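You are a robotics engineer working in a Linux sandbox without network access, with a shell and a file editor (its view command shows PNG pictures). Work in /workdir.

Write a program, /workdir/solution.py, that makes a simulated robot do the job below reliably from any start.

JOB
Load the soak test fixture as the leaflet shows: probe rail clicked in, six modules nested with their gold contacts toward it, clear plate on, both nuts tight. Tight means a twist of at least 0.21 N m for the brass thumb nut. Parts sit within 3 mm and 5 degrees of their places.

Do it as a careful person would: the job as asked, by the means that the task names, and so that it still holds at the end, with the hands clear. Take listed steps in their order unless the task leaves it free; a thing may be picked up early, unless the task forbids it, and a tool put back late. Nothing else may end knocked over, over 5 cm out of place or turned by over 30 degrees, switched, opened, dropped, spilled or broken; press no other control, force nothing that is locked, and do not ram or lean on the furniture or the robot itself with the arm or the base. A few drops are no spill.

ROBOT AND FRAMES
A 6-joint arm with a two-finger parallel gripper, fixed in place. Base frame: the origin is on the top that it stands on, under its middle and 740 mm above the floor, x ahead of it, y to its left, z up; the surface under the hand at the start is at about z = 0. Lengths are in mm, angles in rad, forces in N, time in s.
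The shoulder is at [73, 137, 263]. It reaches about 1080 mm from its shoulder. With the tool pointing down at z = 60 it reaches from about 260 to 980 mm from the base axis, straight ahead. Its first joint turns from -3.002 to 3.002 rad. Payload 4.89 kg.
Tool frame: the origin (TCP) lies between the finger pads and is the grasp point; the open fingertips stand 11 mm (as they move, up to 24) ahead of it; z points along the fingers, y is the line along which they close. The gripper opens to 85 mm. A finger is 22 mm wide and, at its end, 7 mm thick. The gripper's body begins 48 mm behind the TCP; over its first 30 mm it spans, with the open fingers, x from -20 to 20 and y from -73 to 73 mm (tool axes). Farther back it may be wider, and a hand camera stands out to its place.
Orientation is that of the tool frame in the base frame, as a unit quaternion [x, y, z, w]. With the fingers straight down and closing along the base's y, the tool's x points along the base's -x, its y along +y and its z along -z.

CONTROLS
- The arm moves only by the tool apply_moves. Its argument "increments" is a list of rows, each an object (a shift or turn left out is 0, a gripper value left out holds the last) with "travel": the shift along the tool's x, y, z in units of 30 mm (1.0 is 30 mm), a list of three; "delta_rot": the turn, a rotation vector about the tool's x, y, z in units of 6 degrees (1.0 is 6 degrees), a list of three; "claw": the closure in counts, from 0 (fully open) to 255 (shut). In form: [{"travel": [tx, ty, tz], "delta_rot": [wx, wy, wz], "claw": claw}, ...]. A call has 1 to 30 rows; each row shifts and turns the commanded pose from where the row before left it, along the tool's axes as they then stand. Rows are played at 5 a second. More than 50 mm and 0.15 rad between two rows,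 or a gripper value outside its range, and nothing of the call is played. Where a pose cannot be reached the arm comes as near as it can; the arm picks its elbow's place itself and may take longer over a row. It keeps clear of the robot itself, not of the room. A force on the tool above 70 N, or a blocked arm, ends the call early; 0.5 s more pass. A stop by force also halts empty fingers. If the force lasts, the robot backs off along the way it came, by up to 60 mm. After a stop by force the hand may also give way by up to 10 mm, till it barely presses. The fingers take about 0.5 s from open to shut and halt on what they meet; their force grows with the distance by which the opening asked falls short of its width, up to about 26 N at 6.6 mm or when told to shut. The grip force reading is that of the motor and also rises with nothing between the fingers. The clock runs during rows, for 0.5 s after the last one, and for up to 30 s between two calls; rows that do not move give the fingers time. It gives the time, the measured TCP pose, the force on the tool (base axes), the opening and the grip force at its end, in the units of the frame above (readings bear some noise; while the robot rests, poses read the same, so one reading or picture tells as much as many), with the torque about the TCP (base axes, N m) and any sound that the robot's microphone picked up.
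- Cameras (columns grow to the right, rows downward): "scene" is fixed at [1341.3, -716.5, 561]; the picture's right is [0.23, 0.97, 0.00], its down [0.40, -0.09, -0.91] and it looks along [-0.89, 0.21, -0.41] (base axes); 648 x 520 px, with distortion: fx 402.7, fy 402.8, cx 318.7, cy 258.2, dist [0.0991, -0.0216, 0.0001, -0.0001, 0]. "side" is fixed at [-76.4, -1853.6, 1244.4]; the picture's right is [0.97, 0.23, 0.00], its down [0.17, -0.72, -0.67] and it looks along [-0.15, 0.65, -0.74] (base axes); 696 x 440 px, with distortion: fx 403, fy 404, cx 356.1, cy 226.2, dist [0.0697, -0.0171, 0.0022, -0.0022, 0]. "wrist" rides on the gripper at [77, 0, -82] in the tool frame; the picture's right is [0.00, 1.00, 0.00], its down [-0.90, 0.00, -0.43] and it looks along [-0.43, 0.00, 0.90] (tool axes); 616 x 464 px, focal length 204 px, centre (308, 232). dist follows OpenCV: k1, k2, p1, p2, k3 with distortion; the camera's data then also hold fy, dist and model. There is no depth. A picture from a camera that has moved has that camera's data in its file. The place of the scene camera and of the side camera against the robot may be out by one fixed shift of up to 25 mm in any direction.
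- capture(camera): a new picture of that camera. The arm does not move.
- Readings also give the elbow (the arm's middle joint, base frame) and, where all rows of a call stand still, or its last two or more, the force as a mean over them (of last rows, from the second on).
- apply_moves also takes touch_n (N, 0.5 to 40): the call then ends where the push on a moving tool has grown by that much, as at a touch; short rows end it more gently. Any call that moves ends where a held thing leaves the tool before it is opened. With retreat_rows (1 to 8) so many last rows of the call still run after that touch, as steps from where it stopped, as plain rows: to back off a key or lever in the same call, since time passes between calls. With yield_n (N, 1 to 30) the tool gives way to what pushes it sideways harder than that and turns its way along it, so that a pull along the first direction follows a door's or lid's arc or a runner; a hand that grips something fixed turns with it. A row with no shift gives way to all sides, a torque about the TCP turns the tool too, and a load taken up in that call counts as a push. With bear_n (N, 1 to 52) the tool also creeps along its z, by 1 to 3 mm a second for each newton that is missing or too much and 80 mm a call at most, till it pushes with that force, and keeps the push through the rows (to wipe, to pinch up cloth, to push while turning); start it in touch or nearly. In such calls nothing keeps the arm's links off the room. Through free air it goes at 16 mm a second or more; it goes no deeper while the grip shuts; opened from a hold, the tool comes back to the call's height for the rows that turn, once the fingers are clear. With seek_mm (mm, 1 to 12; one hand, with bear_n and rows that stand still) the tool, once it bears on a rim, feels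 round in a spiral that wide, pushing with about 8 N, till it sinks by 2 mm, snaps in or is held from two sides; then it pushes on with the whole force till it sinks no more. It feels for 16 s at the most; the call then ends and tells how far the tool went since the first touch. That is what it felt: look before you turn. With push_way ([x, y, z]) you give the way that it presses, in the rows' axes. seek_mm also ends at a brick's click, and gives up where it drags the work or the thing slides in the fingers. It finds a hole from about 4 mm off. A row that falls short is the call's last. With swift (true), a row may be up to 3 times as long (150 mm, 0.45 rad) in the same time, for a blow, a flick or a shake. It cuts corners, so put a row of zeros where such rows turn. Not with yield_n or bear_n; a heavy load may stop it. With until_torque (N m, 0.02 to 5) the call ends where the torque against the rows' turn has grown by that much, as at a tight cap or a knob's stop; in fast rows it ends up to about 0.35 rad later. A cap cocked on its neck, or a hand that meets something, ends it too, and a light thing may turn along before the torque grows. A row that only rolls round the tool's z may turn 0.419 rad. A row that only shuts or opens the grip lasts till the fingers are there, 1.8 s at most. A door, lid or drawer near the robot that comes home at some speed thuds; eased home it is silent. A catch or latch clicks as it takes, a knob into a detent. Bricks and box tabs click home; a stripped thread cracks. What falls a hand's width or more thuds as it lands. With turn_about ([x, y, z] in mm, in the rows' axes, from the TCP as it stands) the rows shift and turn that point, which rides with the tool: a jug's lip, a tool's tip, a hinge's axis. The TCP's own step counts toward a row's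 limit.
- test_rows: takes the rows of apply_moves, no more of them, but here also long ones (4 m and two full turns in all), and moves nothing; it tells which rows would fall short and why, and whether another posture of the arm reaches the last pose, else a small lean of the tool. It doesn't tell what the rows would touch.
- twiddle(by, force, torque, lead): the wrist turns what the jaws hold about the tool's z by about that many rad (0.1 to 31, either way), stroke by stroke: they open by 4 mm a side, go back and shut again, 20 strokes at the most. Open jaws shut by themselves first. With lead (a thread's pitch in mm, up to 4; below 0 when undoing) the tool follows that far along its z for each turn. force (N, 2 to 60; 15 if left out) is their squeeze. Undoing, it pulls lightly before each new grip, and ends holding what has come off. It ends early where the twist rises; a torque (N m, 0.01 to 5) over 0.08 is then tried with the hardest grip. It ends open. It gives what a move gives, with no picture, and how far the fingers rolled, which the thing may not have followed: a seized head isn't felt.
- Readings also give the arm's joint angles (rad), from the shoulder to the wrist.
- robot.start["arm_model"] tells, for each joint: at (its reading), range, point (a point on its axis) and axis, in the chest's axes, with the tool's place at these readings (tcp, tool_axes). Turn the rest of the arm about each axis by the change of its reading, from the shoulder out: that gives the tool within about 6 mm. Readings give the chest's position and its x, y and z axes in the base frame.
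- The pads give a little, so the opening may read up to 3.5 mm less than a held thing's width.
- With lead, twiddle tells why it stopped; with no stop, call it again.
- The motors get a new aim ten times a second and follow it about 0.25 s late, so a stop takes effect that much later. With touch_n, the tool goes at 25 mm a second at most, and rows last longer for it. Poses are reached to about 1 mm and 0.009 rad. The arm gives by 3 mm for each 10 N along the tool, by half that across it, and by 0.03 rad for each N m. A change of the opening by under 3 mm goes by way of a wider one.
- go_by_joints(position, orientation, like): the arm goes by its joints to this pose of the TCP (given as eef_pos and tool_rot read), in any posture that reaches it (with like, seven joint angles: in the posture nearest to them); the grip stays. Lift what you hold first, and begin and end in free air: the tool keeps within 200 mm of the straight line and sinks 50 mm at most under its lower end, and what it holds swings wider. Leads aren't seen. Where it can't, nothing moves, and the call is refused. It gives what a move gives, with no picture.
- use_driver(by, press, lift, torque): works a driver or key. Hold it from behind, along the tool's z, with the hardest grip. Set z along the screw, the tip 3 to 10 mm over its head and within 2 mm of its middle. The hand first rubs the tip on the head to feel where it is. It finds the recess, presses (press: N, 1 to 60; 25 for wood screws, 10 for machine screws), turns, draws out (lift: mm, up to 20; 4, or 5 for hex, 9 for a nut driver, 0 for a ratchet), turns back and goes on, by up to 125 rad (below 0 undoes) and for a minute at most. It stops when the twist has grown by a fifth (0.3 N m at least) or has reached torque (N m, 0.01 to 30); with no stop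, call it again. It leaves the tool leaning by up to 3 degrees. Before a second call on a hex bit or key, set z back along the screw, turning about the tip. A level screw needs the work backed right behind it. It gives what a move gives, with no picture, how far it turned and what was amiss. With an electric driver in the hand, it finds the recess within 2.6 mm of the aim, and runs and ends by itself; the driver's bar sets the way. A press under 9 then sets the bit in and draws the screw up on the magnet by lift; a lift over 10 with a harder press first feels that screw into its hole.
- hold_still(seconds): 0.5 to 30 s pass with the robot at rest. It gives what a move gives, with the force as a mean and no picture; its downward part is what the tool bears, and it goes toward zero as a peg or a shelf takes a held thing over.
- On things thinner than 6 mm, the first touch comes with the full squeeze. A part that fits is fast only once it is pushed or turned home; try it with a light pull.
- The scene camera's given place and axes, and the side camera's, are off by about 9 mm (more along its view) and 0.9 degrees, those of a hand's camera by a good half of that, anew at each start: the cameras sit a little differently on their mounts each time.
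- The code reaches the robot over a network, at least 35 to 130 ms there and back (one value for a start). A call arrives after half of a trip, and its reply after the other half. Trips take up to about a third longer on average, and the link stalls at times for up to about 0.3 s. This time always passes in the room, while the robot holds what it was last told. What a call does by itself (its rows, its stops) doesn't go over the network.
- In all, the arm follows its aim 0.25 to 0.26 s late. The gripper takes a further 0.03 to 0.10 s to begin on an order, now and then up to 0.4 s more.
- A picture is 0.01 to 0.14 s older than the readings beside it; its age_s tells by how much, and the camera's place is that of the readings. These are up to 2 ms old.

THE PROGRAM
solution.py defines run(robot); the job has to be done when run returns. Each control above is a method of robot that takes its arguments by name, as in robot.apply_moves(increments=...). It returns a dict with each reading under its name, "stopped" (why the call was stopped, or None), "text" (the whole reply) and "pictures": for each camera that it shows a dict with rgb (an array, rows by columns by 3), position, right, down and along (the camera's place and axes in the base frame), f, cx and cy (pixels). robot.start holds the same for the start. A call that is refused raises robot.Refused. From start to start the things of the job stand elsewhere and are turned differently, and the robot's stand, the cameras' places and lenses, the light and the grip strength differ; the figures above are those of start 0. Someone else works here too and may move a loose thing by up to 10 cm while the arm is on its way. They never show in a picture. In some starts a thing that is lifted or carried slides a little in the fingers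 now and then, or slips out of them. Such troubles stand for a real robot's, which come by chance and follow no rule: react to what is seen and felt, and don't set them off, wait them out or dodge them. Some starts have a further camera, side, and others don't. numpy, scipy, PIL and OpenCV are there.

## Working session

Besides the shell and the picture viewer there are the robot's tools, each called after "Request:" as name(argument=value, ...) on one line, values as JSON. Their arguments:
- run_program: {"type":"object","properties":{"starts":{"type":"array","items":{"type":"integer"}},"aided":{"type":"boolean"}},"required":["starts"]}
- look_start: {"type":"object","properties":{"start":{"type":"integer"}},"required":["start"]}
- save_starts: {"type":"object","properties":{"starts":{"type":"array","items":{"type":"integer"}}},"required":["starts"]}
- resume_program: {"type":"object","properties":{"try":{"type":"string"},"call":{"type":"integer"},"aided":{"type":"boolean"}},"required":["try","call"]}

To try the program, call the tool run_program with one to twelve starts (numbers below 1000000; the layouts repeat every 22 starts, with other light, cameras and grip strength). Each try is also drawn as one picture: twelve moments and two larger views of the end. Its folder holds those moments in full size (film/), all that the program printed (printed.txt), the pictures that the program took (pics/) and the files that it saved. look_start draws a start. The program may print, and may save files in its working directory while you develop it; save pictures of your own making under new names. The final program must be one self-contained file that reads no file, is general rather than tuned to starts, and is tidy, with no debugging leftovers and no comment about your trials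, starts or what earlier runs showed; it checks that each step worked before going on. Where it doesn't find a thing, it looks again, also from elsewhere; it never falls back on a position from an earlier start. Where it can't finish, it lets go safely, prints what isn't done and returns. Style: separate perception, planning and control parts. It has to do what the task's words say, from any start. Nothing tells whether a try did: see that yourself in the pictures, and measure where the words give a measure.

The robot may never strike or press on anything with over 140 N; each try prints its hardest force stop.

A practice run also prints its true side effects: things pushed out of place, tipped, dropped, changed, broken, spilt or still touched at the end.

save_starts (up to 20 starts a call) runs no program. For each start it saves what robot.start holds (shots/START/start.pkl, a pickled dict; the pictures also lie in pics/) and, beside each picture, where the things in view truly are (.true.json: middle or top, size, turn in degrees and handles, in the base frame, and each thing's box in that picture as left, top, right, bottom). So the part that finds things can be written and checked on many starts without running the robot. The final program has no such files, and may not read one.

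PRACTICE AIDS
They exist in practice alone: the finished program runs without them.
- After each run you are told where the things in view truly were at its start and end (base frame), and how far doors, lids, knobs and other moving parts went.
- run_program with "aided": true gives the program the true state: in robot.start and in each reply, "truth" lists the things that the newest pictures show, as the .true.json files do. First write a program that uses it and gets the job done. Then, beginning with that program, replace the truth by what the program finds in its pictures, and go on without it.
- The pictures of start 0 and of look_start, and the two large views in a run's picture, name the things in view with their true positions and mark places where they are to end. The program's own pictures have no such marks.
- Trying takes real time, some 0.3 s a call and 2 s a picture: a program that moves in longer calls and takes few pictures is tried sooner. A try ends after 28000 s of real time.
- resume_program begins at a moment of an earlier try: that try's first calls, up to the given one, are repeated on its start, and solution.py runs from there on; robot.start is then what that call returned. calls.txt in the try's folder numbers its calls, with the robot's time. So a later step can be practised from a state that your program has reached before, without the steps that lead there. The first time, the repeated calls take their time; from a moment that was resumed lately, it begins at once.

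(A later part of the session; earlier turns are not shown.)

View /workdir/tmp/a.png

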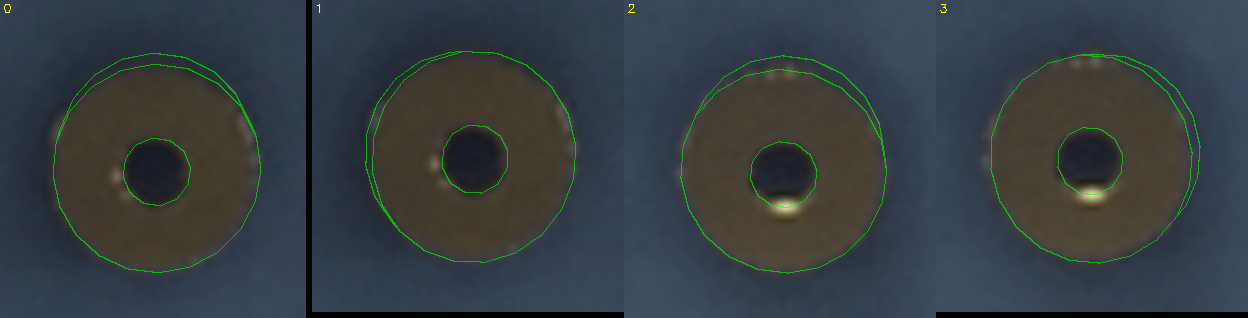

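```bash
cd /workdir; ls; wc -l src/*.py; cat dev/build.sh; cat src/a_geometry.py src/b_shapes.py
```

```text
dev
log.txt
mont.py
pics
runs
shots
solution.py
src
start0
tmp
   125 src/a_geometry.py
   221 src/b_shapes.py
   359 src/c_vision.py
   390 src/d_find.py
    89 src/k_kin.py
   363 src/l_plan.py
   131 src/p_arm.py
   344 src/q_job.py
  2022 total
cd /workdir; cat src/*.py > solution.py; [ "$1" = dev ] && cat dev/wrap.py >> solution.py; [ -n "$2" ] && cat dev/$2.py >> solution.py; python -m pyflakes solution.py 2>/dev/null | grep -v "redefinition of unused '_'"; python -c "import solution" ; wc -l solution.py
"""Loads the soak test fixture: probe rail, six modules, clear plate and two thumb nuts.

Everything is found with the hand camera. The file has four parts: geometry, perception,
planning and control."""

import contextlib
import functools
import itertools
import math

import cv2
import numpy as np
from numpy.lib.stride_tricks import sliding_window_view
from scipy import fft, ndimage
from scipy.spatial import ConvexHull

# =====================================================================================
# Geometry (mm and rad; poses are 4 x 4 matrices)
# =====================================================================================

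UP = np.array([0.0, 0.0, 1.0])
FINGERS_DOWN = np.diag([-1.0, 1.0, -1.0])


def rotation(vector):
    """The matrix of a rotation vector."""
    x, y, z = (float(value) for value in vector)
    angle = max(math.hypot(x, y, z), 1e-12)
    x, y, z, c, s = x / angle, y / angle, z / angle, math.cos(angle), math.sin(angle)
    t = 1 - c
    return np.array([[c + x * x * t, x * y * t - z * s, x * z * t + y * s],
                     [x * y * t + z * s, c + y * y * t, y * z * t - x * s],
                     [x * z * t - y * s, y * z * t + x * s, c + z * z * t]])


def rotation_vector(matrix):
    axis = np.array([matrix[2, 1] - matrix[1, 2], matrix[0, 2] - matrix[2, 0], matrix[1, 0] - matrix[0, 1]]) / 2
    sine, cosine = math.hypot(*axis), (matrix[0, 0] + matrix[1, 1] + matrix[2, 2] - 1) / 2
    if cosine < -0.99:
        return cv2.Rodrigues(np.ascontiguousarray(matrix[:3, :3]))[0].ravel()
    return axis * math.atan2(sine, cosine) / max(sine, 1e-12)


def quaternion_matrix(quaternion):
    axis, w = np.array(quaternion[:3], float), quaternion[3]
    size = np.linalg.norm(axis)
    return rotation(axis * 2 * np.arctan2(size, w) / max(size, 1e-12))


def nearest_rotation(matrix):
    u, _, v = np.linalg.svd(np.asarray(matrix, float))
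    return u @ v


def pose(place=(0, 0, 0), yaw=0.0, axes=None):
    result = np.eye(4)
    result[:3, :3] = rotation(UP * yaw) @ (np.eye(3) if axes is None else axes)
    result[:3, 3] = place
    return result


def tool_pose(place, yaw, pitch=0.0, roll=0.0):
    """Fingers down, then pitched about the line along which they close and rolled across it."""
    return pose(place, yaw, rotation([roll, 0, 0]) @ rotation([0, pitch, 0]) @ FINGERS_DOWN)


def shifted(frame, offset):
    result = frame.copy()
    result[:3, 3] += offset
    return result


def transform(frame, points):
    return np.asarray(points, float) @ frame[:3, :3].T + frame[:3, 3]


def inverse(frame):
    return pose(-frame[:3, :3].T @ frame[:3, 3], axes=frame[:3, :3].T)


def yaw_of(frame):
    """The turn about the vertical that is left when the frame's tilt is taken out."""
    return np.arctan2(frame[1, 0] - frame[0, 1], frame[0, 0] + frame[1, 1])


def tilt_of(frame):
    return np.arccos(np.clip(frame[2, 2], -1, 1))


def wrap(angle, period=2 * np.pi):
    return (angle + period / 2) % period - period / 2


def heading(angle):
    return np.array([np.cos(angle), np.sin(angle), 0.0])


def flat_distance(a, b):
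    return float(np.hypot(a[0] - b[0], a[1] - b[1]))


def box_corners(x, y, z):
    return np.array([(a, b, c) for a in x for b in y for c in z], float)


def plane_grid(frame, half_sizes, cell):
    """A grid of points in a frame's x-y plane, with rows along its x."""
    x, y = np.meshgrid(*(np.arange(-half, half + cell / 2, cell) for half in half_sizes))
    return transform(frame, np.dstack([x, y, 0 * x]))


def turn_down(direction):
    """The least rotation that makes a direction point down."""
    direction = np.array(direction) / np.linalg.norm(direction)
    axis = np.cross(direction, -UP) + [1e-9, 0, 0]
    return rotation(axis / np.linalg.norm(axis) * np.arccos(-direction[2]))


def all_attitudes(step):
    """Rotations spread evenly over all that there are, about a step apart."""
    count = int(4 * np.pi / step ** 2)
    heights, turns = 1 - (2 * np.arange(count) + 1) / count, np.arange(count) * np.pi * (3 - np.sqrt(5))
    tilts = [turn_down(np.sqrt(1 - z * z) * heading(turn) + z * UP) for z, turn in zip(heights, turns)]
    return np.array([rotation(UP * yaw) @ tilt for tilt in tilts for yaw in np.arange(0, 2 * np.pi, step)])


# =====================================================================================
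# The things of the job, as solids with their foot at z = 0
# =====================================================================================

TONES = {"steel": 0.42, "fin": 0.5, "label": 0.95, "print": 0.62, "black": 0.1, "screw": 0.7, "gold": 0.55,
         "white": 0.9, "hole": 0.15, "red": 0.3, "glass": 0.5, "rim": 0.8, "foam": 0.4, "deck": 0.2, "clutter": 0.4,
         "tray": 0.5, "background": 0.45}


class Shape:
    """Flat faces, grouped into patches that each show one colour in a picture."""

    def __init__(self):
        self.faces, self.normals, self.patch_of, self.patches = [], [], [], [("background", 0)]

    def face(self, corners, normal, patch):
        if patch not in self.patches:
            self.patches.append(patch)
        self.faces.append(np.array(corners, float))
        self.normals.append(np.array(normal, float))
        self.patch_of.append(self.patches.index(patch))

    def prism(self, material, profile, axis, low, high, shaded=True):
        """A counter-clockwise convex profile, drawn out along one axis."""
        def lift(points, height):
            return np.roll(np.c_[np.reshape(points, (-1, 2)), np.full(len(points), height)], axis + 1, axis=1)

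        def add(corners, normal):
            self.face(corners, normal, (material, tuple(np.round(normal, 1)) if shaded else 0))

        profile = np.array(profile, float)
        add(lift(profile, high), np.eye(3)[axis])
        if high > low:
            add(lift(profile, low), -np.eye(3)[axis])
            for a, b in zip(profile, np.roll(profile, -1, axis=0)):
                outward = lift([[b[1] - a[1], a[0] - b[0]]], 0)[0] / np.linalg.norm(b - a)
                add(np.r_[lift([a, b], low), lift([b, a], high)], outward)

    def box(self, material, x, y, z, shaded=True):
        (x0, x1), (y0, y1) = sorted(x), sorted(y)
        self.prism(material, [(x0, y0), (x1, y0), (x1, y1), (x0, y1)], 2, *z, shaded)

    def cylinder(self, material, centre, radius, axis, low, high, sides=12):
        angles = np.arange(sides) * 2 * np.pi / sides
        radius *= np.sqrt(2 * np.pi / sides / np.sin(2 * np.pi / sides))
        self.prism(material, np.c_[np.cos(angles), np.sin(angles)] * radius + centre, axis, low, high, False)

    def finish(self, spacing):
        """Closes the shape, and marks points at this spacing along the edges of its faces."""
        self.corners = np.concatenate(self.faces)
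        self.starts = np.cumsum([0] + [len(face) for face in self.faces])
        self.normals, self.patch_of = np.array(self.normals), np.array(self.patch_of)
        self.hull = self.corners[ConvexHull(self.corners).vertices]
        self.middle = (self.corners.min(0) + self.corners.max(0)) / 2
        self.materials = np.array([material for material, _ in self.patches])
        self.tones = np.array([TONES[material] for material in self.materials], np.float32)
        marks = []
        for number, face in enumerate(self.faces):
            for a, b in zip(face, np.roll(face, -1, axis=0)):
                count = max(1, round(np.linalg.norm(b - a) / spacing))
                marks += [np.r_[a + (b - a) * (k + 0.5) / count, (b - a) / np.linalg.norm(b - a), face.mean(0), number]
                          for k in range(count)]
        marks = np.array(marks)
        self.marks, self.tangents, self.inward = marks[:, :3], marks[:, 3:6], marks[:, 6:9]
        self.face_of = marks[:, 9].astype(int)
        return self


def module_shape():
    """The gold contacts are at -y, the top label and the black connector at +y."""
    shape = Shape()
    shape.prism("steel", [(-19.8, 0), (15, 0), (15, 23.6), (-14, 23.6), (-19.8, 14)], 0, -12.3, 12.3)
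    shape.box("steel", (-12.3, 12.3), (15, 19.8), (0, 14))
    shape.box("black", (-8.3, 8.3), (15, 19.6), (14, 21.8), False)
    shape.box("label", (-5.6, 5.6), (6.4, 14.9), (23.8, 23.8), False)
    shape.box("print", (-4, 4), (8.1, 13.2), (23.9, 23.9), False)
    shape.box("print", (-5.8, 5.8), (19.8, 20), (3.6, 12.4), False)
    shape.cylinder("gold", (10.6, 0), 3.3, 1, -20.2, -19.8, 8)
    for side in (-1, 1):
        shape.box("fin", (6 * side, 10 * side), (-12.3, 11.4), (23.6, 28))
        shape.box("print", (12.3 * side, 12.5 * side), (-3.6, 17), (7.5, 19.2), False)
        shape.cylinder("screw", (-11.6, 16), 3.8, 0, *sorted((12.3 * side, 15.3 * side)), 8)
    return shape.finish(1.5)


def rail_shape():
    shape = Shape()
    shape.box("white", (-99, 99), (-12, 12), (0, 26))
    for side in (-1, 1):
        shape.cylinder("hole", (88 * side, 0), 3.3, 2, -0.1, 26.1)
    for x in NEST_COLUMNS:
        shape.cylinder("clutter", (12, x), 6, 1, -20, 20, 6)
    return shape.finish(3)


def plate_shape():
    shape = Shape()
    shape.box("glass", (-130, 130), (-56, 56), (6, 6), False)
    shape.box("red", (-39, 39), (-8, 8), (14, 38))
    for side in (-1, 1):
        shape.box("rim", (-130.4, 130.4), (54.8 * side, 56.4 * side), (6, 14), False)
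        shape.box("rim", (128.8 * side, 130.4 * side), (-56.4, 56.4), (6, 14), False)
        shape.cylinder("hole", (POST_X * side, 0), 4.7, 2, 6.1, 14)
        for x in NEST_COLUMNS:
            shape.cylinder("foam", (x, NEST_Y * side), 11, 2, 6.1, 6.1, 16)
    return shape.finish(4)


def nut_shape():
    """A knurled disc on a short hub."""
    shape = Shape()
    shape.cylinder("gold", (0, 0), 8, 2, 0, 3, 16)
    shape.cylinder("screw", (0, 0), 14, 2, 3.1, 13.9, 20)
    for z in (3, 13.9):
        shape.cylinder("gold", (0, 0), 14, 2, z, z + 0.1, 20)
    shape.cylinder("hole", (0, 0), 4.5, 2, -0.1, 14.1)
    return shape.finish(1.5)


def hub_shape():
    shape = Shape()
    shape.cylinder("gold", (0, 0), 8, 2, 0, 3, 16)
    return shape.finish(1.5)


def fixture_shape():
    """The name label is on the +y side."""
    shape = Shape()
    shape.box("deck", (-140, 140), (-78, 78), (0, DECK_Z))
    shape.box("clutter", (-52, 52), (78, 78.2), (1, 13), False)
    for k in range(6):
        shape.box("gold", (8 * k - 22, 8 * k - 18), (-4, 4), (14.3, 14.3), False)
    for side in (-1, 1):
        shape.box("clutter", (-80, 80), (17 * side, 70 * side), (DECK_Z, 25), False)
        shape.cylinder("clutter", (88 * side, 0), 4, 2, DECK_Z, 28, 6)
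        shape.cylinder("clutter", (POST_X * side, 0), 9, 2, DECK_Z, STUD_TOP, 6)
        for y in (-66, 66):
            shape.cylinder("screw", (128 * side, y), 5, 2, DECK_Z, 17.8)
    return shape.finish(4)


def tray_shape():
    shape = Shape()
    shape.box("tray", (-110, 110), (-80, 80), (0, 9), False)
    return shape.finish(6)


def leaflet_shape():
    """The printed face rises from its foot at y = 0 toward -y."""
    shape = Shape()
    shape.prism("white", [(-LEAFLET_DEPTH, 0), (0, 0), (-LEAFLET_DEPTH, LEAFLET_HEIGHT)], 0,
                -LEAFLET_WIDTH / 2, LEAFLET_WIDTH / 2)
    return shape.finish(8)


NEST_COLUMNS, NEST_Y, NEST_FLOOR = (-60.0, 0.0, 60.0), 42.5, 16.0
DECK_Z, POST_X, POST_SHOULDER, STUD_TOP = 14.0, 116.0, 50.0, 68.0
LEAFLET_WIDTH, LEAFLET_DEPTH, LEAFLET_HEIGHT = 420.0, 193.0, 265.0
PLATE_Z, PLATE_TOP, NUT_RUN = 44.0, 58.0, 7.0
TRAY_FLOOR, BENCH_SIZE = 4.0, np.array([1200.0, 800.0])
FULLY_OPEN, FINGER_HALF_WIDTH, PAD_CENTRE = 85.0, 11.0, np.array([0.0, 0.0, 17.0])
SHAPES = {"module": module_shape(), "rail": rail_shape(), "plate": plate_shape(), "nut": nut_shape(),
          "hub": hub_shape(), "fixture": fixture_shape(), "tray": tray_shape(), "leaflet": leaflet_shape()}

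# The places in the fixture's frame, in the leaflet's order, each as the poses that a part may have there.
# A nut's place is where it meets the top of its stud.
PLACES = {
    "rail": [[pose(UP * DECK_Z, yaw) for yaw in (0, np.pi)]],
    "module": [[pose((x, side * NEST_Y, NEST_FLOOR), np.pi * (side < 0))] for side in (-1, 1) for x in NEST_COLUMNS],
    "plate": [[pose(UP * PLATE_Z, yaw) for yaw in (0, np.pi)]],
    "nut": [[pose((side * POST_X, 0, PLATE_TOP + NUT_RUN), yaw) for yaw in np.arange(12) * np.pi / 6] for side in (-1, 1)],
}

# The same things as a few boxes each, for keeping clear of them. The fingers take a part by its first box.
BOXES = {
    "module": [((-12, 12), (-20, 20), (0, 28)), ((-16, 16), (-16, -7.5), (12, 20))],
    "rail": [((-99, 99), (-12, 12), (0, 26))] + [((x - 5, x + 5), (-20.5, 20.5), (7, 18)) for x in NEST_COLUMNS],
    "plate": [((-39, 39), (-8, 8), (14, 38)), ((-130, 130), (-56, 56), (0, 14))],
    "nut": [((-13, 13), (-13, 13), (0, 14))],
    "tray": [((-110, 110), (-80, 80), (0, TRAY_FLOOR))]
            + [((-112, 112), (74 * side, 82 * side), (0, 10)) for side in (-1, 1)]
            + [((104 * side, 112 * side), (-82, 82), (0, 10)) for side in (-1, 1)],
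    "fixture": [((-140, 140), (-78, 78), (0, DECK_Z + 1)), ((-92, 92), (-4, 4), (DECK_Z, 27))]
               + [((-80, 80), (20 * side, 70 * side), (DECK_Z, 24.5)) for side in (-1, 1)]
               + [((107 * side, 125 * side), (-9, 9), (DECK_Z, POST_SHOULDER)) for side in (-1, 1)]
               + [((112 * side, 120 * side), (-4, 4), (POST_SHOULDER, STUD_TOP)) for side in (-1, 1)],
    "robot": [((-117, 152), (-214, 137), (60, 102)), ((-20, 140), (-80, 80), (100, 330)),
              ((-125, -65), (-198, -138), (100, 1000))],
}
ROBOT_STAND = [box_corners(*box) for box in BOXES["robot"]]
LEAFLET_UPPER_PART = 0.82 * SHAPES["leaflet"].hull + 0.18 * (SHAPES["leaflet"].hull * [1, 0, 0] + [0, -LEAFLET_DEPTH, LEAFLET_HEIGHT])
GRIP_SIZES = {"module": (24, 39.5, 28), "rail": (198, 24, 26), "plate": (78, 16, 24), "nut": (28, 28, 12.5)}


def body_points(kind):
    """Points all through the boxes of a part."""
    return np.concatenate([box_corners(*(np.linspace(low, high, int((high - low) / 12) + 2) for low, high in box))
                           for box in BOXES[kind]])


def lying(kind, underside):
    """A part's pose, with its middle over the origin, where this direction of its own points down."""
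    frame = pose(axes=turn_down(underside))
    middle, hull = transform(frame, SHAPES[kind].middle), transform(frame, SHAPES[kind].hull)
    return shifted(frame, -np.r_[middle[:2], hull[:, 2].min()])


def rests(kind, *ranks):
    return [(rank, lying(kind, underside)) for rank, undersides in enumerate(ranks) for underside in undersides]


# The ways in which a part can be left on the bench, ranked from the handiest: upright; askew, so that it
# rocks upright; on an end or a side; upside down.
ROUND = [heading(yaw) for yaw in np.arange(12) * np.pi / 6]
RESTS = {"module": rests("module", [-UP], [(0, 0.6, -1), (0, -0.6, -1), (0.4, 0, -1), (-0.4, 0, -1)],
                         [(0, 1, 0), (1, 0.15, 0), (-1, 0.15, 0)], [UP]),
         "rail": rests("rail", [-UP], [], [(1, 0, 0), (-1, 0, 0)], [UP]),
         "plate": rests("plate", [-UP]),
         "nut": rests("nut", [-UP], [0.5 * way - UP for way in ROUND], ROUND, [UP])}
RAIL_OVERTURNED, NUT_OVERTURNED = lying("rail", UP), shifted(lying("nut", UP), 3 * UP)
```

```bash
cd /workdir; cat src/l_plan.py
```

```text
# =====================================================================================
# Planning: obstacles, routes, viewpoints and grasps
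# =====================================================================================

FAR = 40.0
TRANSIT_MARGIN, TRANSIT_HEIGHT = 14.0, 70.0


class Obstacles:
    """Convex solids, each bounded by planes in 26 directions of its own frame."""

    DIRECTIONS = np.array([way / np.linalg.norm(way) for way in box_corners(*[(-1, 0, 1)] * 3) if way.any()])

    def __init__(self, solids):
        self.normals = np.array([self.DIRECTIONS @ frame[:3, :3].T for frame, _, _ in solids], np.float32)
        self.offsets = np.array([(transform(frame, corners) @ normals.T).max(axis=0) + padding
                                 for (frame, corners, padding), normals in zip(solids, self.normals)], np.float32)

    def clearance(self, balls):
        """The least distance, up to FAR, between the solids and balls given as rows of x, y, z and radius."""
        low, high = (balls[:, :3] - balls[:, 3:]).min(axis=0), (balls[:, :3] + balls[:, 3:]).max(axis=0)
        gaps = self.normals @ ((low + high) / 2) - np.abs(self.normals) @ ((high - low) / 2) - self.offsets
        near = gaps.max(axis=1) < FAR
        distances = self.normals[near] @ balls[:, :3].T.astype(np.float32) - self.offsets[near, :, None]
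        return float(np.min(distances.max(axis=1) - balls[:, 3], initial=FAR))


def room_obstacles(scene, gripped=None, floor=0.0):
    """All that is known to stand in the room, but for the body of a part that is being gripped."""
    def boxes(kind, frame, padding=0.0, first=0):
        return [(frame, box_corners(*box), padding) for box in BOXES[kind][first:]]

    endless, wall = (-3000, 3000), scene.bench[0, 1]
    solids = boxes("robot", np.eye(4), 3.0) + boxes("fixture", scene.fixture)
    solids += [(np.eye(4), box_corners(endless, endless, (floor - 50, floor)), 0.0),
               (scene.fixture, box_corners(endless, (wall - 500, wall), endless), 12.0)]
    if scene.leaflet is not None:
        face = pose(axes=rotation([np.arctan2(LEAFLET_DEPTH, LEAFLET_HEIGHT), 0, 0]))
        solids.append((scene.leaflet @ face, transform(inverse(face), SHAPES["leaflet"].hull), 10.0))
    if scene.tray is not None:
        solids += boxes("tray", scene.tray)
    for part in scene.loose + scene.fitted:
        solids += boxes(part.kind, part.frame, first=int(part is gripped))
    return Obstacles(solids)


def hand_balls(opening):
    """The gripper, the camera and the wrist as balls in the tool's frame."""
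    half, tip = opening / 2, fingertip_reach(opening)
    pad = box_corners(np.linspace(-FINGER_HALF_WIDTH, FINGER_HALF_WIDTH, 6), (half, half + 7), tip - np.arange(4) * 7)
    finger = np.r_[np.c_[pad, np.zeros(len(pad))], [(0, half + 9, tip - 26, 8), (0, half + 15, tip - 42, 13),
                                                    (0, half / 2 + 32, tip - 62, 17), (0, half / 4 + 43, -63, 20)]]
    return np.r_[finger, finger * [1, -1, 1, 1],
                 [(0, 0, -68, 24), (0, 0, -105, 42), (0, 0, -150, 42), (0, 0, -195, 44), (0, 0, -242, 58),
                  (77, 0, -86, 28), (45, 0, -100, 22)]]


def part_balls(kind, frame):
    """A part at this pose as balls without a radius."""
    points = transform(frame, body_points(kind))
    return np.c_[points, np.zeros(len(points))]


class Router:
    """Finds ways among the obstacles for the arm, with the hand and its load given as balls."""

    def __init__(self, kinematics, obstacles, *bodies):
        self.kinematics, self.obstacles, self.bodies = kinematics, obstacles, bodies

    def lowest(self, tool):
        return min(np.min(transform(tool, body[:, :3])[:, 2] - body[:, 3]) for body in self.bodies)

    def clearance(self, tool, joints=None, share=1.0):
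        """The clearance at a pose; far below zero where the arm cannot take it."""
        joints = self.kinematics.joints_for(tool) if joints is None else joints
        if not self.kinematics.within_limits(joints, share):
            return -np.inf
        _, points, axes = self.kinematics.forward(joints)
        arm = np.r_[np.linspace(points[2], points[3], 7), [points[3] + 45 * axes[3], points[4]]]
        groups = [np.c_[transform(tool, body[:, :3]), body[:, 3]] for body in self.bodies]
        return min(self.obstacles.clearance(balls) for balls in groups + [np.c_[arm, np.full(len(arm), 56)]])

    def is_free(self, waypoints, margin, step):
        joints = self.kinematics.joints_for(waypoints[0])
        for start, end in zip(waypoints, waypoints[1:]):
            for tool in self.kinematics.glide(start, end, step, step / 200):
                joints = None if joints is None else self.kinematics.solve(tool, joints)
                if joints is None or self.clearance(tool, joints, 0.4) < margin:
                    return False
        return True

    def above(self, tool):
        """The nearest pose straight above this one that is in free air, or None."""
        least = max(0.0, TRANSIT_HEIGHT - self.lowest(tool))
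        raised = (shifted(tool, UP * rise) for rise in least + np.arange(0, 100, 12))
        return next((top for top in raised if self.clearance(top, share=0.4) > TRANSIT_MARGIN + 2), None)

    def way_out(self, start, backward=False):
        """Waypoints from a tight spot into free air, the first being the spot itself, or None."""
        margin = min(2.0, self.clearance(shifted(start, UP * 3), share=0.2) - 0.7)
        ways = [[]]
        if backward and tilt_of(start[:3, :3] @ FINGERS_DOWN) > 0.1:
            ways.insert(0, [-65 * start[:3, 2]])
        ways += [[UP * 13, UP * 13 + distance * heading(tool_yaw(start) + angle)]
                 for distance in (30, 60, 110, 170) for angle in np.arange(12) * np.pi / 6]
        for offsets in ways:
            waypoints = [start] + [shifted(start, offset) for offset in offsets]
            top = self.above(waypoints[-1])
            if top is not None and self.is_free((waypoints + [top])[:2], margin, 6) \
                    and self.is_free(waypoints[1:] + [top], 4.0, 8):
                return waypoints + [top]
        return None

    def transits(self, start, goal, open_place):
        """Lists of waypoints between two poses in free air, the plainest first. Detours lean toward an open place."""
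        margin = min(TRANSIT_MARGIN, self.clearance(start, share=0.2) - 1, self.clearance(goal, share=0.2) - 1)
        return (way + [goal] for way in self.detours(start, goal, open_place)
                if all(self.clearance(tool) > margin for tool in way) and self.is_free([start] + way + [goal], margin, 14))

    def detours(self, start, goal, open_place):
        """Lists of waypoints to try between two poses, from plain to roundabout."""
        def over(rise):
            return [shifted(end, UP * (max(start[2, 3], goal[2, 3]) + rise - end[2, 3])) for end in (start, goal)]

        def aside(share, spread):
            place = start[:3, 3] + share * (goal[:3, 3] - start[:3, 3])
            place = place + (open_place - place) * [1, 1, 0] * chance.random() * spread / 200
            place = place + np.r_[chance.normal(0, spread / 2, 2), chance.random() * spread]
            turned = np.clip(share + chance.normal(0, 0.5), 0, 1)
            return pose(place, axes=between[round(turned * (len(between) - 1))][:3, :3])

        yield from ([], over(0), over(25), over(60))
        between, chance = [start] + self.kinematics.glide(start, goal, 50, 0.1), np.random.default_rng(0)
        for spread in np.linspace(40, 240, 250):
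            yield [aside(share, spread) for share in np.sort(chance.random(chance.integers(1, 4)))]
        yield from (over(120), over(200), over(280))

    def viewpoints(self, start, place, distance):
        """Poses in free air from which the hand camera looks at a place, the handiest first."""
        aims = ((0, 0.28, 0), (0.6, 0, 0), (1, 0.5, 0), (1.5, -0.3, 0), (2, -0.3, 0.45), (2.5, -0.6, 0.45),
                (2.5, 0.6, -0.45), (3, -0.5, 0.8), (3.5, -0.85, 0.8))
        options = itertools.product(aims, (1.0, 1.3, 1.7), np.arange(-5, 7) * np.pi / 6)
        for (_, slant, pitch), stretch, turn in sorted(options, key=lambda it: it[0][0] + 6 * it[1] + 0.2 * abs(it[2])):
            yaw = tool_yaw(start) + turn
            sight = (np.cos(slant) * UP - np.sin(slant) * heading(yaw)) * distance * stretch
            tool = tool_pose((0, 0, 0), yaw, pitch)
            tool[:3, 3] = place + sight - (tool @ CAMERA_ON_TOOL)[:3, 3]
            line_of_sight = np.c_[place + np.linspace(0.4, 1, 12)[:, None] * sight, np.zeros(12)]
            if self.lowest(tool) > TRANSIT_HEIGHT and self.obstacles.clearance(line_of_sight) > 10 \
                    and self.clearance(tool) > TRANSIT_MARGIN + 2:
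                yield tool


class Grasp:
    """A way to take a part: the tool's pose in the part's frame before and after the fingers close.

    The two differ where the fingers come in rolled and turn the part square to their pads.
    The fingertips' place and the angles are given for the part lying in some attitude.
    The rank is that of the handiest rest in which the grasp can leave the part."""

    def __init__(self, kind, attitude, tip, yaw, cost, pitch, roll=0.0, rank=0):
        self.width = float(np.linalg.norm(heading(yaw + np.pi / 2) @ attitude[:3, :3] * GRIP_SIZES[kind]))
        if kind == "nut":
            tip = tip - heading(yaw) * FINGER_HALF_WIDTH * np.cos(pitch) * np.sign(pitch)
        square = tool_pose(tip + UP * FINGER_HALF_WIDTH * abs(np.sin(pitch)), yaw, pitch)
        holding = shifted(square, -square[:3, 2] * fingertip_reach(self.width))
        taking = nudged(holding, np.r_[0, 0, 4 * abs(roll), roll * heading(yaw)], square[:3, 3])
        self.holding, self.taking = inverse(attitude) @ holding, inverse(attitude) @ taking
        self.cost, self.spare, self.rank = cost + 1.5 * abs(pitch) + 10 * abs(roll) + RANK_COSTS[rank], 28 * abs(roll), rank

    def held(self, tool, frame):
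        """A part's pose in the tool's frame once the fingers have closed on it and centred it."""
        planned = inverse(self.holding)
        found = inverse(tool @ inverse(self.taking) @ self.holding) @ frame
        error = found @ self.holding
        slide_in_pads = (transform(error, PAD_CENTRE) - PAD_CENTRE) * [1, 0, 1]
        return nudged(planned, np.r_[slide_in_pads, rotation_vector(error) * [0, 1, 0]], PAD_CENTRE)


PITCHES = np.radians([0, 15, -15, 30, -30, 45, -45, 60, -60])
MOST_LEAN, RANK_COSTS = 1.15, (0, 1, 5, 9)

# Where the fingertips go on an upright part, the tool's yaw there, and a cost.
HOLDS = {"module": [((0, 7.5, 11.5), yaw, 0) for yaw in (np.pi / 2, -np.pi / 2)],
         "rail": [((x, 0, 12), yaw, 0.3) for x in (-30, 30) for yaw in (0, np.pi)],
         "plate": [((x, 0, 17), yaw, abs(x) / 15) for x in (0, -18, 18) for yaw in (0, np.pi)],
         "nut": [((0, 0, 3), yaw, 0) for yaw in np.arange(12) * np.pi / 6]}


def lean_of(tool):
    return np.arccos(np.clip(-tool[2, 2], -1, 1))


def rests_for(kind, held, width):
    """The ranks and poses of the rests in which a part at `held` in the tool's frame can be set down."""
    balls, to_tool = np.r_[hand_balls(width), hand_balls(width + RELEASE_GAP)], inverse(held)
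    return [(rank, rest) for rank, rest in RESTS[kind] if lean_of(rest @ to_tool) < MOST_LEAN
            and np.min(transform(rest @ to_tool, balls[:, :3])[:, 2] - balls[:, 3]) > 1]


@functools.cache
def fitting_grasps(kind):
    """The grasps with which a part can be put into the fixture."""
    return [Grasp(kind, np.eye(4), *hold, pitch) for hold in HOLDS[kind] for pitch in PITCHES[:1 if kind == "nut" else None]]


@functools.cache
def moving_grasps(kind):
    """The grasps with which a part can be moved to a better place or into a handier attitude."""
    holds = [(np.eye(4), *hold) for hold in HOLDS[kind]]
    if kind == "nut":
        holds += [(lying(kind, underside), offset * heading(yaw) + UP * height, yaw, abs(offset) / 4 + (height - 3) / 2)
                  for underside, offset, height in ((UP, 0, 3), (UP, 0, 5.5), (-UP, -4, 3), (-UP, 4, 3), (-UP, 0, 8))
                  for _, yaw, _ in HOLDS[kind]]
        holds += [(lying(kind, (-1, 0, 0)), UP * (9, 17)[k % 2], k * np.pi / 2, 1) for k in range(4)]
    if kind == "rail":
        holds += [(lying(kind, underside), (x, 0, 12), yaw, abs(x) / 100) for underside in (-UP, UP, (0, 1, 0), (0, -1, 0))
                  for x in (-30, 30, -82, 82, -88, 88) for yaw in (0, np.pi)]
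    if kind == "module":
        holds += [(lying(kind, underside), offset * heading(yaw) + UP * height, yaw, 1 + abs(offset) / 16)
                  for underside in np.r_[np.eye(3), -np.eye(3)] for yaw in np.arange(4) * np.pi / 2 for offset in (0, -8, 8)
                  for height in (4, np.abs(underside) @ GRIP_SIZES[kind] - 15)]
    rolls = {"nut": [0], "plate": [0, 0.1, -0.1, 0.16, -0.16, 0.22, -0.22]}.get(kind, [0, 0.22, -0.22, 0.45, -0.45])
    grasps = []
    for hold, pitch in itertools.product(holds, PITCHES):
        square = Grasp(kind, *hold, pitch)
        for rank, _ in rests_for(kind, inverse(square.holding), square.width)[:1]:
            grasps += [Grasp(kind, *hold, pitch, roll, rank) for roll in rolls]
    return grasps


def left_at(kind, goal):
    """A part as it lies once it has been let go at this pose on the bench."""
    part = Part(kind, goal)
    return part if tilt_of(goal) > 1 else Part(kind, pose(part.place * [1, 1, 0], yaw_of(goal)))


# How far above its place a part is clear of the fixture, and how far above it first meets a pin, wall or stud.
HOVER_HEIGHTS = {"module": 36.0, "rail": 26.0, "plate": 36.0, "nut": 18.0}
ENTRY_HEIGHTS = {"module": 11.0, "rail": 13.0, "plate": 19.0, "nut": 3.0}
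RELEASE_GAP, NEIGHBOURHOOD = 13.0, 130.0


class Transfer:
    """A planned move of a part to a goal: its place in the fixture or, failing that, a better spot on the bench."""

    def __init__(self, part, grasp, opening, way_in, goal, final):
        self.part, self.grasp, self.opening, self.way_in = part, grasp, opening, way_in
        self.goal, self.final = goal, final


class Planner:
    def __init__(self, kinematics, scene):
        self.kinematics, self.scene = kinematics, scene

    def router(self, opening, kind=None, held=None):
        """A router for the hand, with a part of this kind at `held` in the tool's frame if it carries one."""
        load = [] if kind is None else [part_balls(kind, held)]
        return Router(self.kinematics, room_obstacles(self.scene), hand_balls(opening), *load)

    def possible_picks(self, part, grasps):
        """Those of the grasps that are in reach and clear, each with the opening to come in with, best first."""
        def cost(grasp):
            return grasp.cost + 2.5 * max(0.0, lean_of(part.frame @ grasp.taking) - 0.8) + 0.6 * part.failed_grasps.count(grasp)

        def rated(grasp):
            def room(obstacles, opening):
                return Router(self.kinematics, obstacles, hand_balls(opening)).clearance(tool, joints, 0.6)

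            tool = part.frame @ grasp.taking
            joints = self.kinematics.joints_for(tool)
            if joints is None or room(beside, grasp.width) < 1.5:
                return None
            openings = np.minimum(grasp.width + grasp.spare + np.array([20, 14, 10, 7]), FULLY_OPEN)
            rooms = [min(room(around, opening), 2.4) for opening in openings]
            narrower, cramped = int(np.argmax(rooms)), not self.kinematics.within_limits(joints)
            rating = cost(grasp) + 0.4 * narrower + 2 * cramped + 0.02 * abs(joints[5])
            return (rating, grasp, openings[narrower]) if max(rooms) >= 1.5 else None

        around, beside = room_obstacles(self.scene), room_obstacles(self.scene, part)
        usable = [grasp for grasp in grasps
                  if lean_of(part.frame @ grasp.taking) < MOST_LEAN and part.failed_grasps.count(grasp) < 2]
        picks = filter(None, map(rated, sorted(usable, key=cost)))
        for _ in range(5):
            for _, grasp, opening in sorted(itertools.islice(picks, 14), key=lambda pick: pick[0]):
                yield grasp, opening

    def lifts(self, part, grasps):
        """The picks that the hand can get to and away from, each with its way in and the pose that the lift ends at."""
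        for grasp, opening in self.possible_picks(part, grasps):
            tool = part.frame @ grasp.taking
            empty = self.router(opening).way_out(tool, backward=True)
            with self.scene.without(part):
                loaded = empty and self.router(grasp.width, part.kind, inverse(grasp.holding)).way_out(tool)
            if loaded:
                yield grasp, opening, empty[::-1], loaded[-1]

    def reachable(self, part, held, width, start, goals):
        """The goals to which a part at `held` in the tool's frame can be carried and where it can be let go."""
        with self.scene.without(part):
            hands, loaded = [self.router(width + gap) for gap in (0, RELEASE_GAP)], self.router(width, part.kind, held)
        for goal in goals:
            tool = goal @ inverse(held)
            if all(hand.clearance(tool) > 0.5 for hand in hands):
                way = loaded.way_out(shifted(tool, UP * HOVER_HEIGHTS[part.kind]))
                if way and any(loaded.transits(start, way[-1], self.scene.fixture[:3, 3])):
                    yield goal

    def free_spots(self, part, frames, near, shunned):
        """These poses of a part, shifted to bare spots on the bench away from some places, the nearest to another first."""
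        scene = self.scene
        grid = transform(scene.fixture, box_corners(*(np.arange(low + 90, high - 90, 40) for low, high in scene.bench.T), [0]))
        with scene.without(part):
            obstacles = room_obstacles(scene, floor=-FAR)
        for spot in sorted(grid, key=lambda spot: flat_distance(spot, near)):
            if 400 < self.kinematics.radius(spot) < 780 and all(flat_distance(spot, place) > 1.5 * NEIGHBOURHOOD for place in shunned):
                for frame in frames:
                    goal = shifted(frame, (spot - transform(frame, SHAPES[part.kind].middle)) * [1, 1, 0])
                    balls = part_balls(part.kind, goal)
                    if scene.on_bench(balls[:, :3], 40) and obstacles.clearance(balls) > 28:
                        yield goal

    def fittings(self, part):
        """Transfers of a part straight to the next place for it in the fixture, best first."""
        goals = sorted(self.scene.next_place(part.kind), key=lambda goal: abs(wrap(yaw_of(goal) - yaw_of(part.frame))))
        for grasp, opening, way_in, lifted in self.lifts(part, fitting_grasps(part.kind)):
            for goal in itertools.islice(self.reachable(part, inverse(grasp.holding), grasp.width, lifted, goals), 1):
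                yield Transfer(part, grasp, opening, way_in, goal, True)

    def parking(self, part, held, width, start, shunned=()):
        """The handiest pose on the bench at which a part at `held` in the tool's frame can be left, or None."""
        def is_handy(goal, rank, directly):
            parked = left_at(part.kind, goal)
            onward = fitting_grasps(part.kind) if rank < 2 else [it for it in moving_grasps(part.kind) if it.rank < rank]
            with self.scene.without(part, parked):
                return any(self.fittings(parked) if directly else self.lifts(parked, onward))

        for rank, rest in rests_for(part.kind, held, width):
            yaw = tool_yaw(start) - tool_yaw(rest @ inverse(held))
            frames = [pose(yaw=yaw + turn) @ rest for turn in np.pi / 4 * np.array([1, -1, 0, 2, -2, 3, -3, 4])]
            near = part.place if rank < 2 else self.kinematics.tool[:3, 3]
            spots = itertools.islice(self.free_spots(part, frames, near, shunned), 160)
            goals = list(itertools.islice(self.reachable(part, held, width, start, spots), 10))
            if goals:
                return next((goal for directly in (True, False) for goal in goals if is_handy(goal, rank, directly)), goals[-1])
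        return None

    def relocations(self, part, shunned=()):
        """Transfers of a part to a spot where it is easier to take, best first."""
        for grasp, opening, way_in, lifted in self.lifts(part, moving_grasps(part.kind)):
            goal = self.parking(part, inverse(grasp.holding), grasp.width, lifted, shunned)
            if goal is not None:
                yield Transfer(part, grasp, opening, way_in, goal, False)

    def transfers(self, part):
        """All that brings a part nearer to its place: fitting it, else moving it, else moving what is in its way."""
        yield from self.fittings(part)
        yield from self.relocations(part)
        for other in sorted(self.scene.loose, key=lambda other: flat_distance(other.place, part.place))[1:3]:
            if flat_distance(other.place, part.place) < NEIGHBOURHOOD:
                yield from self.relocations(other, [part.place])
```

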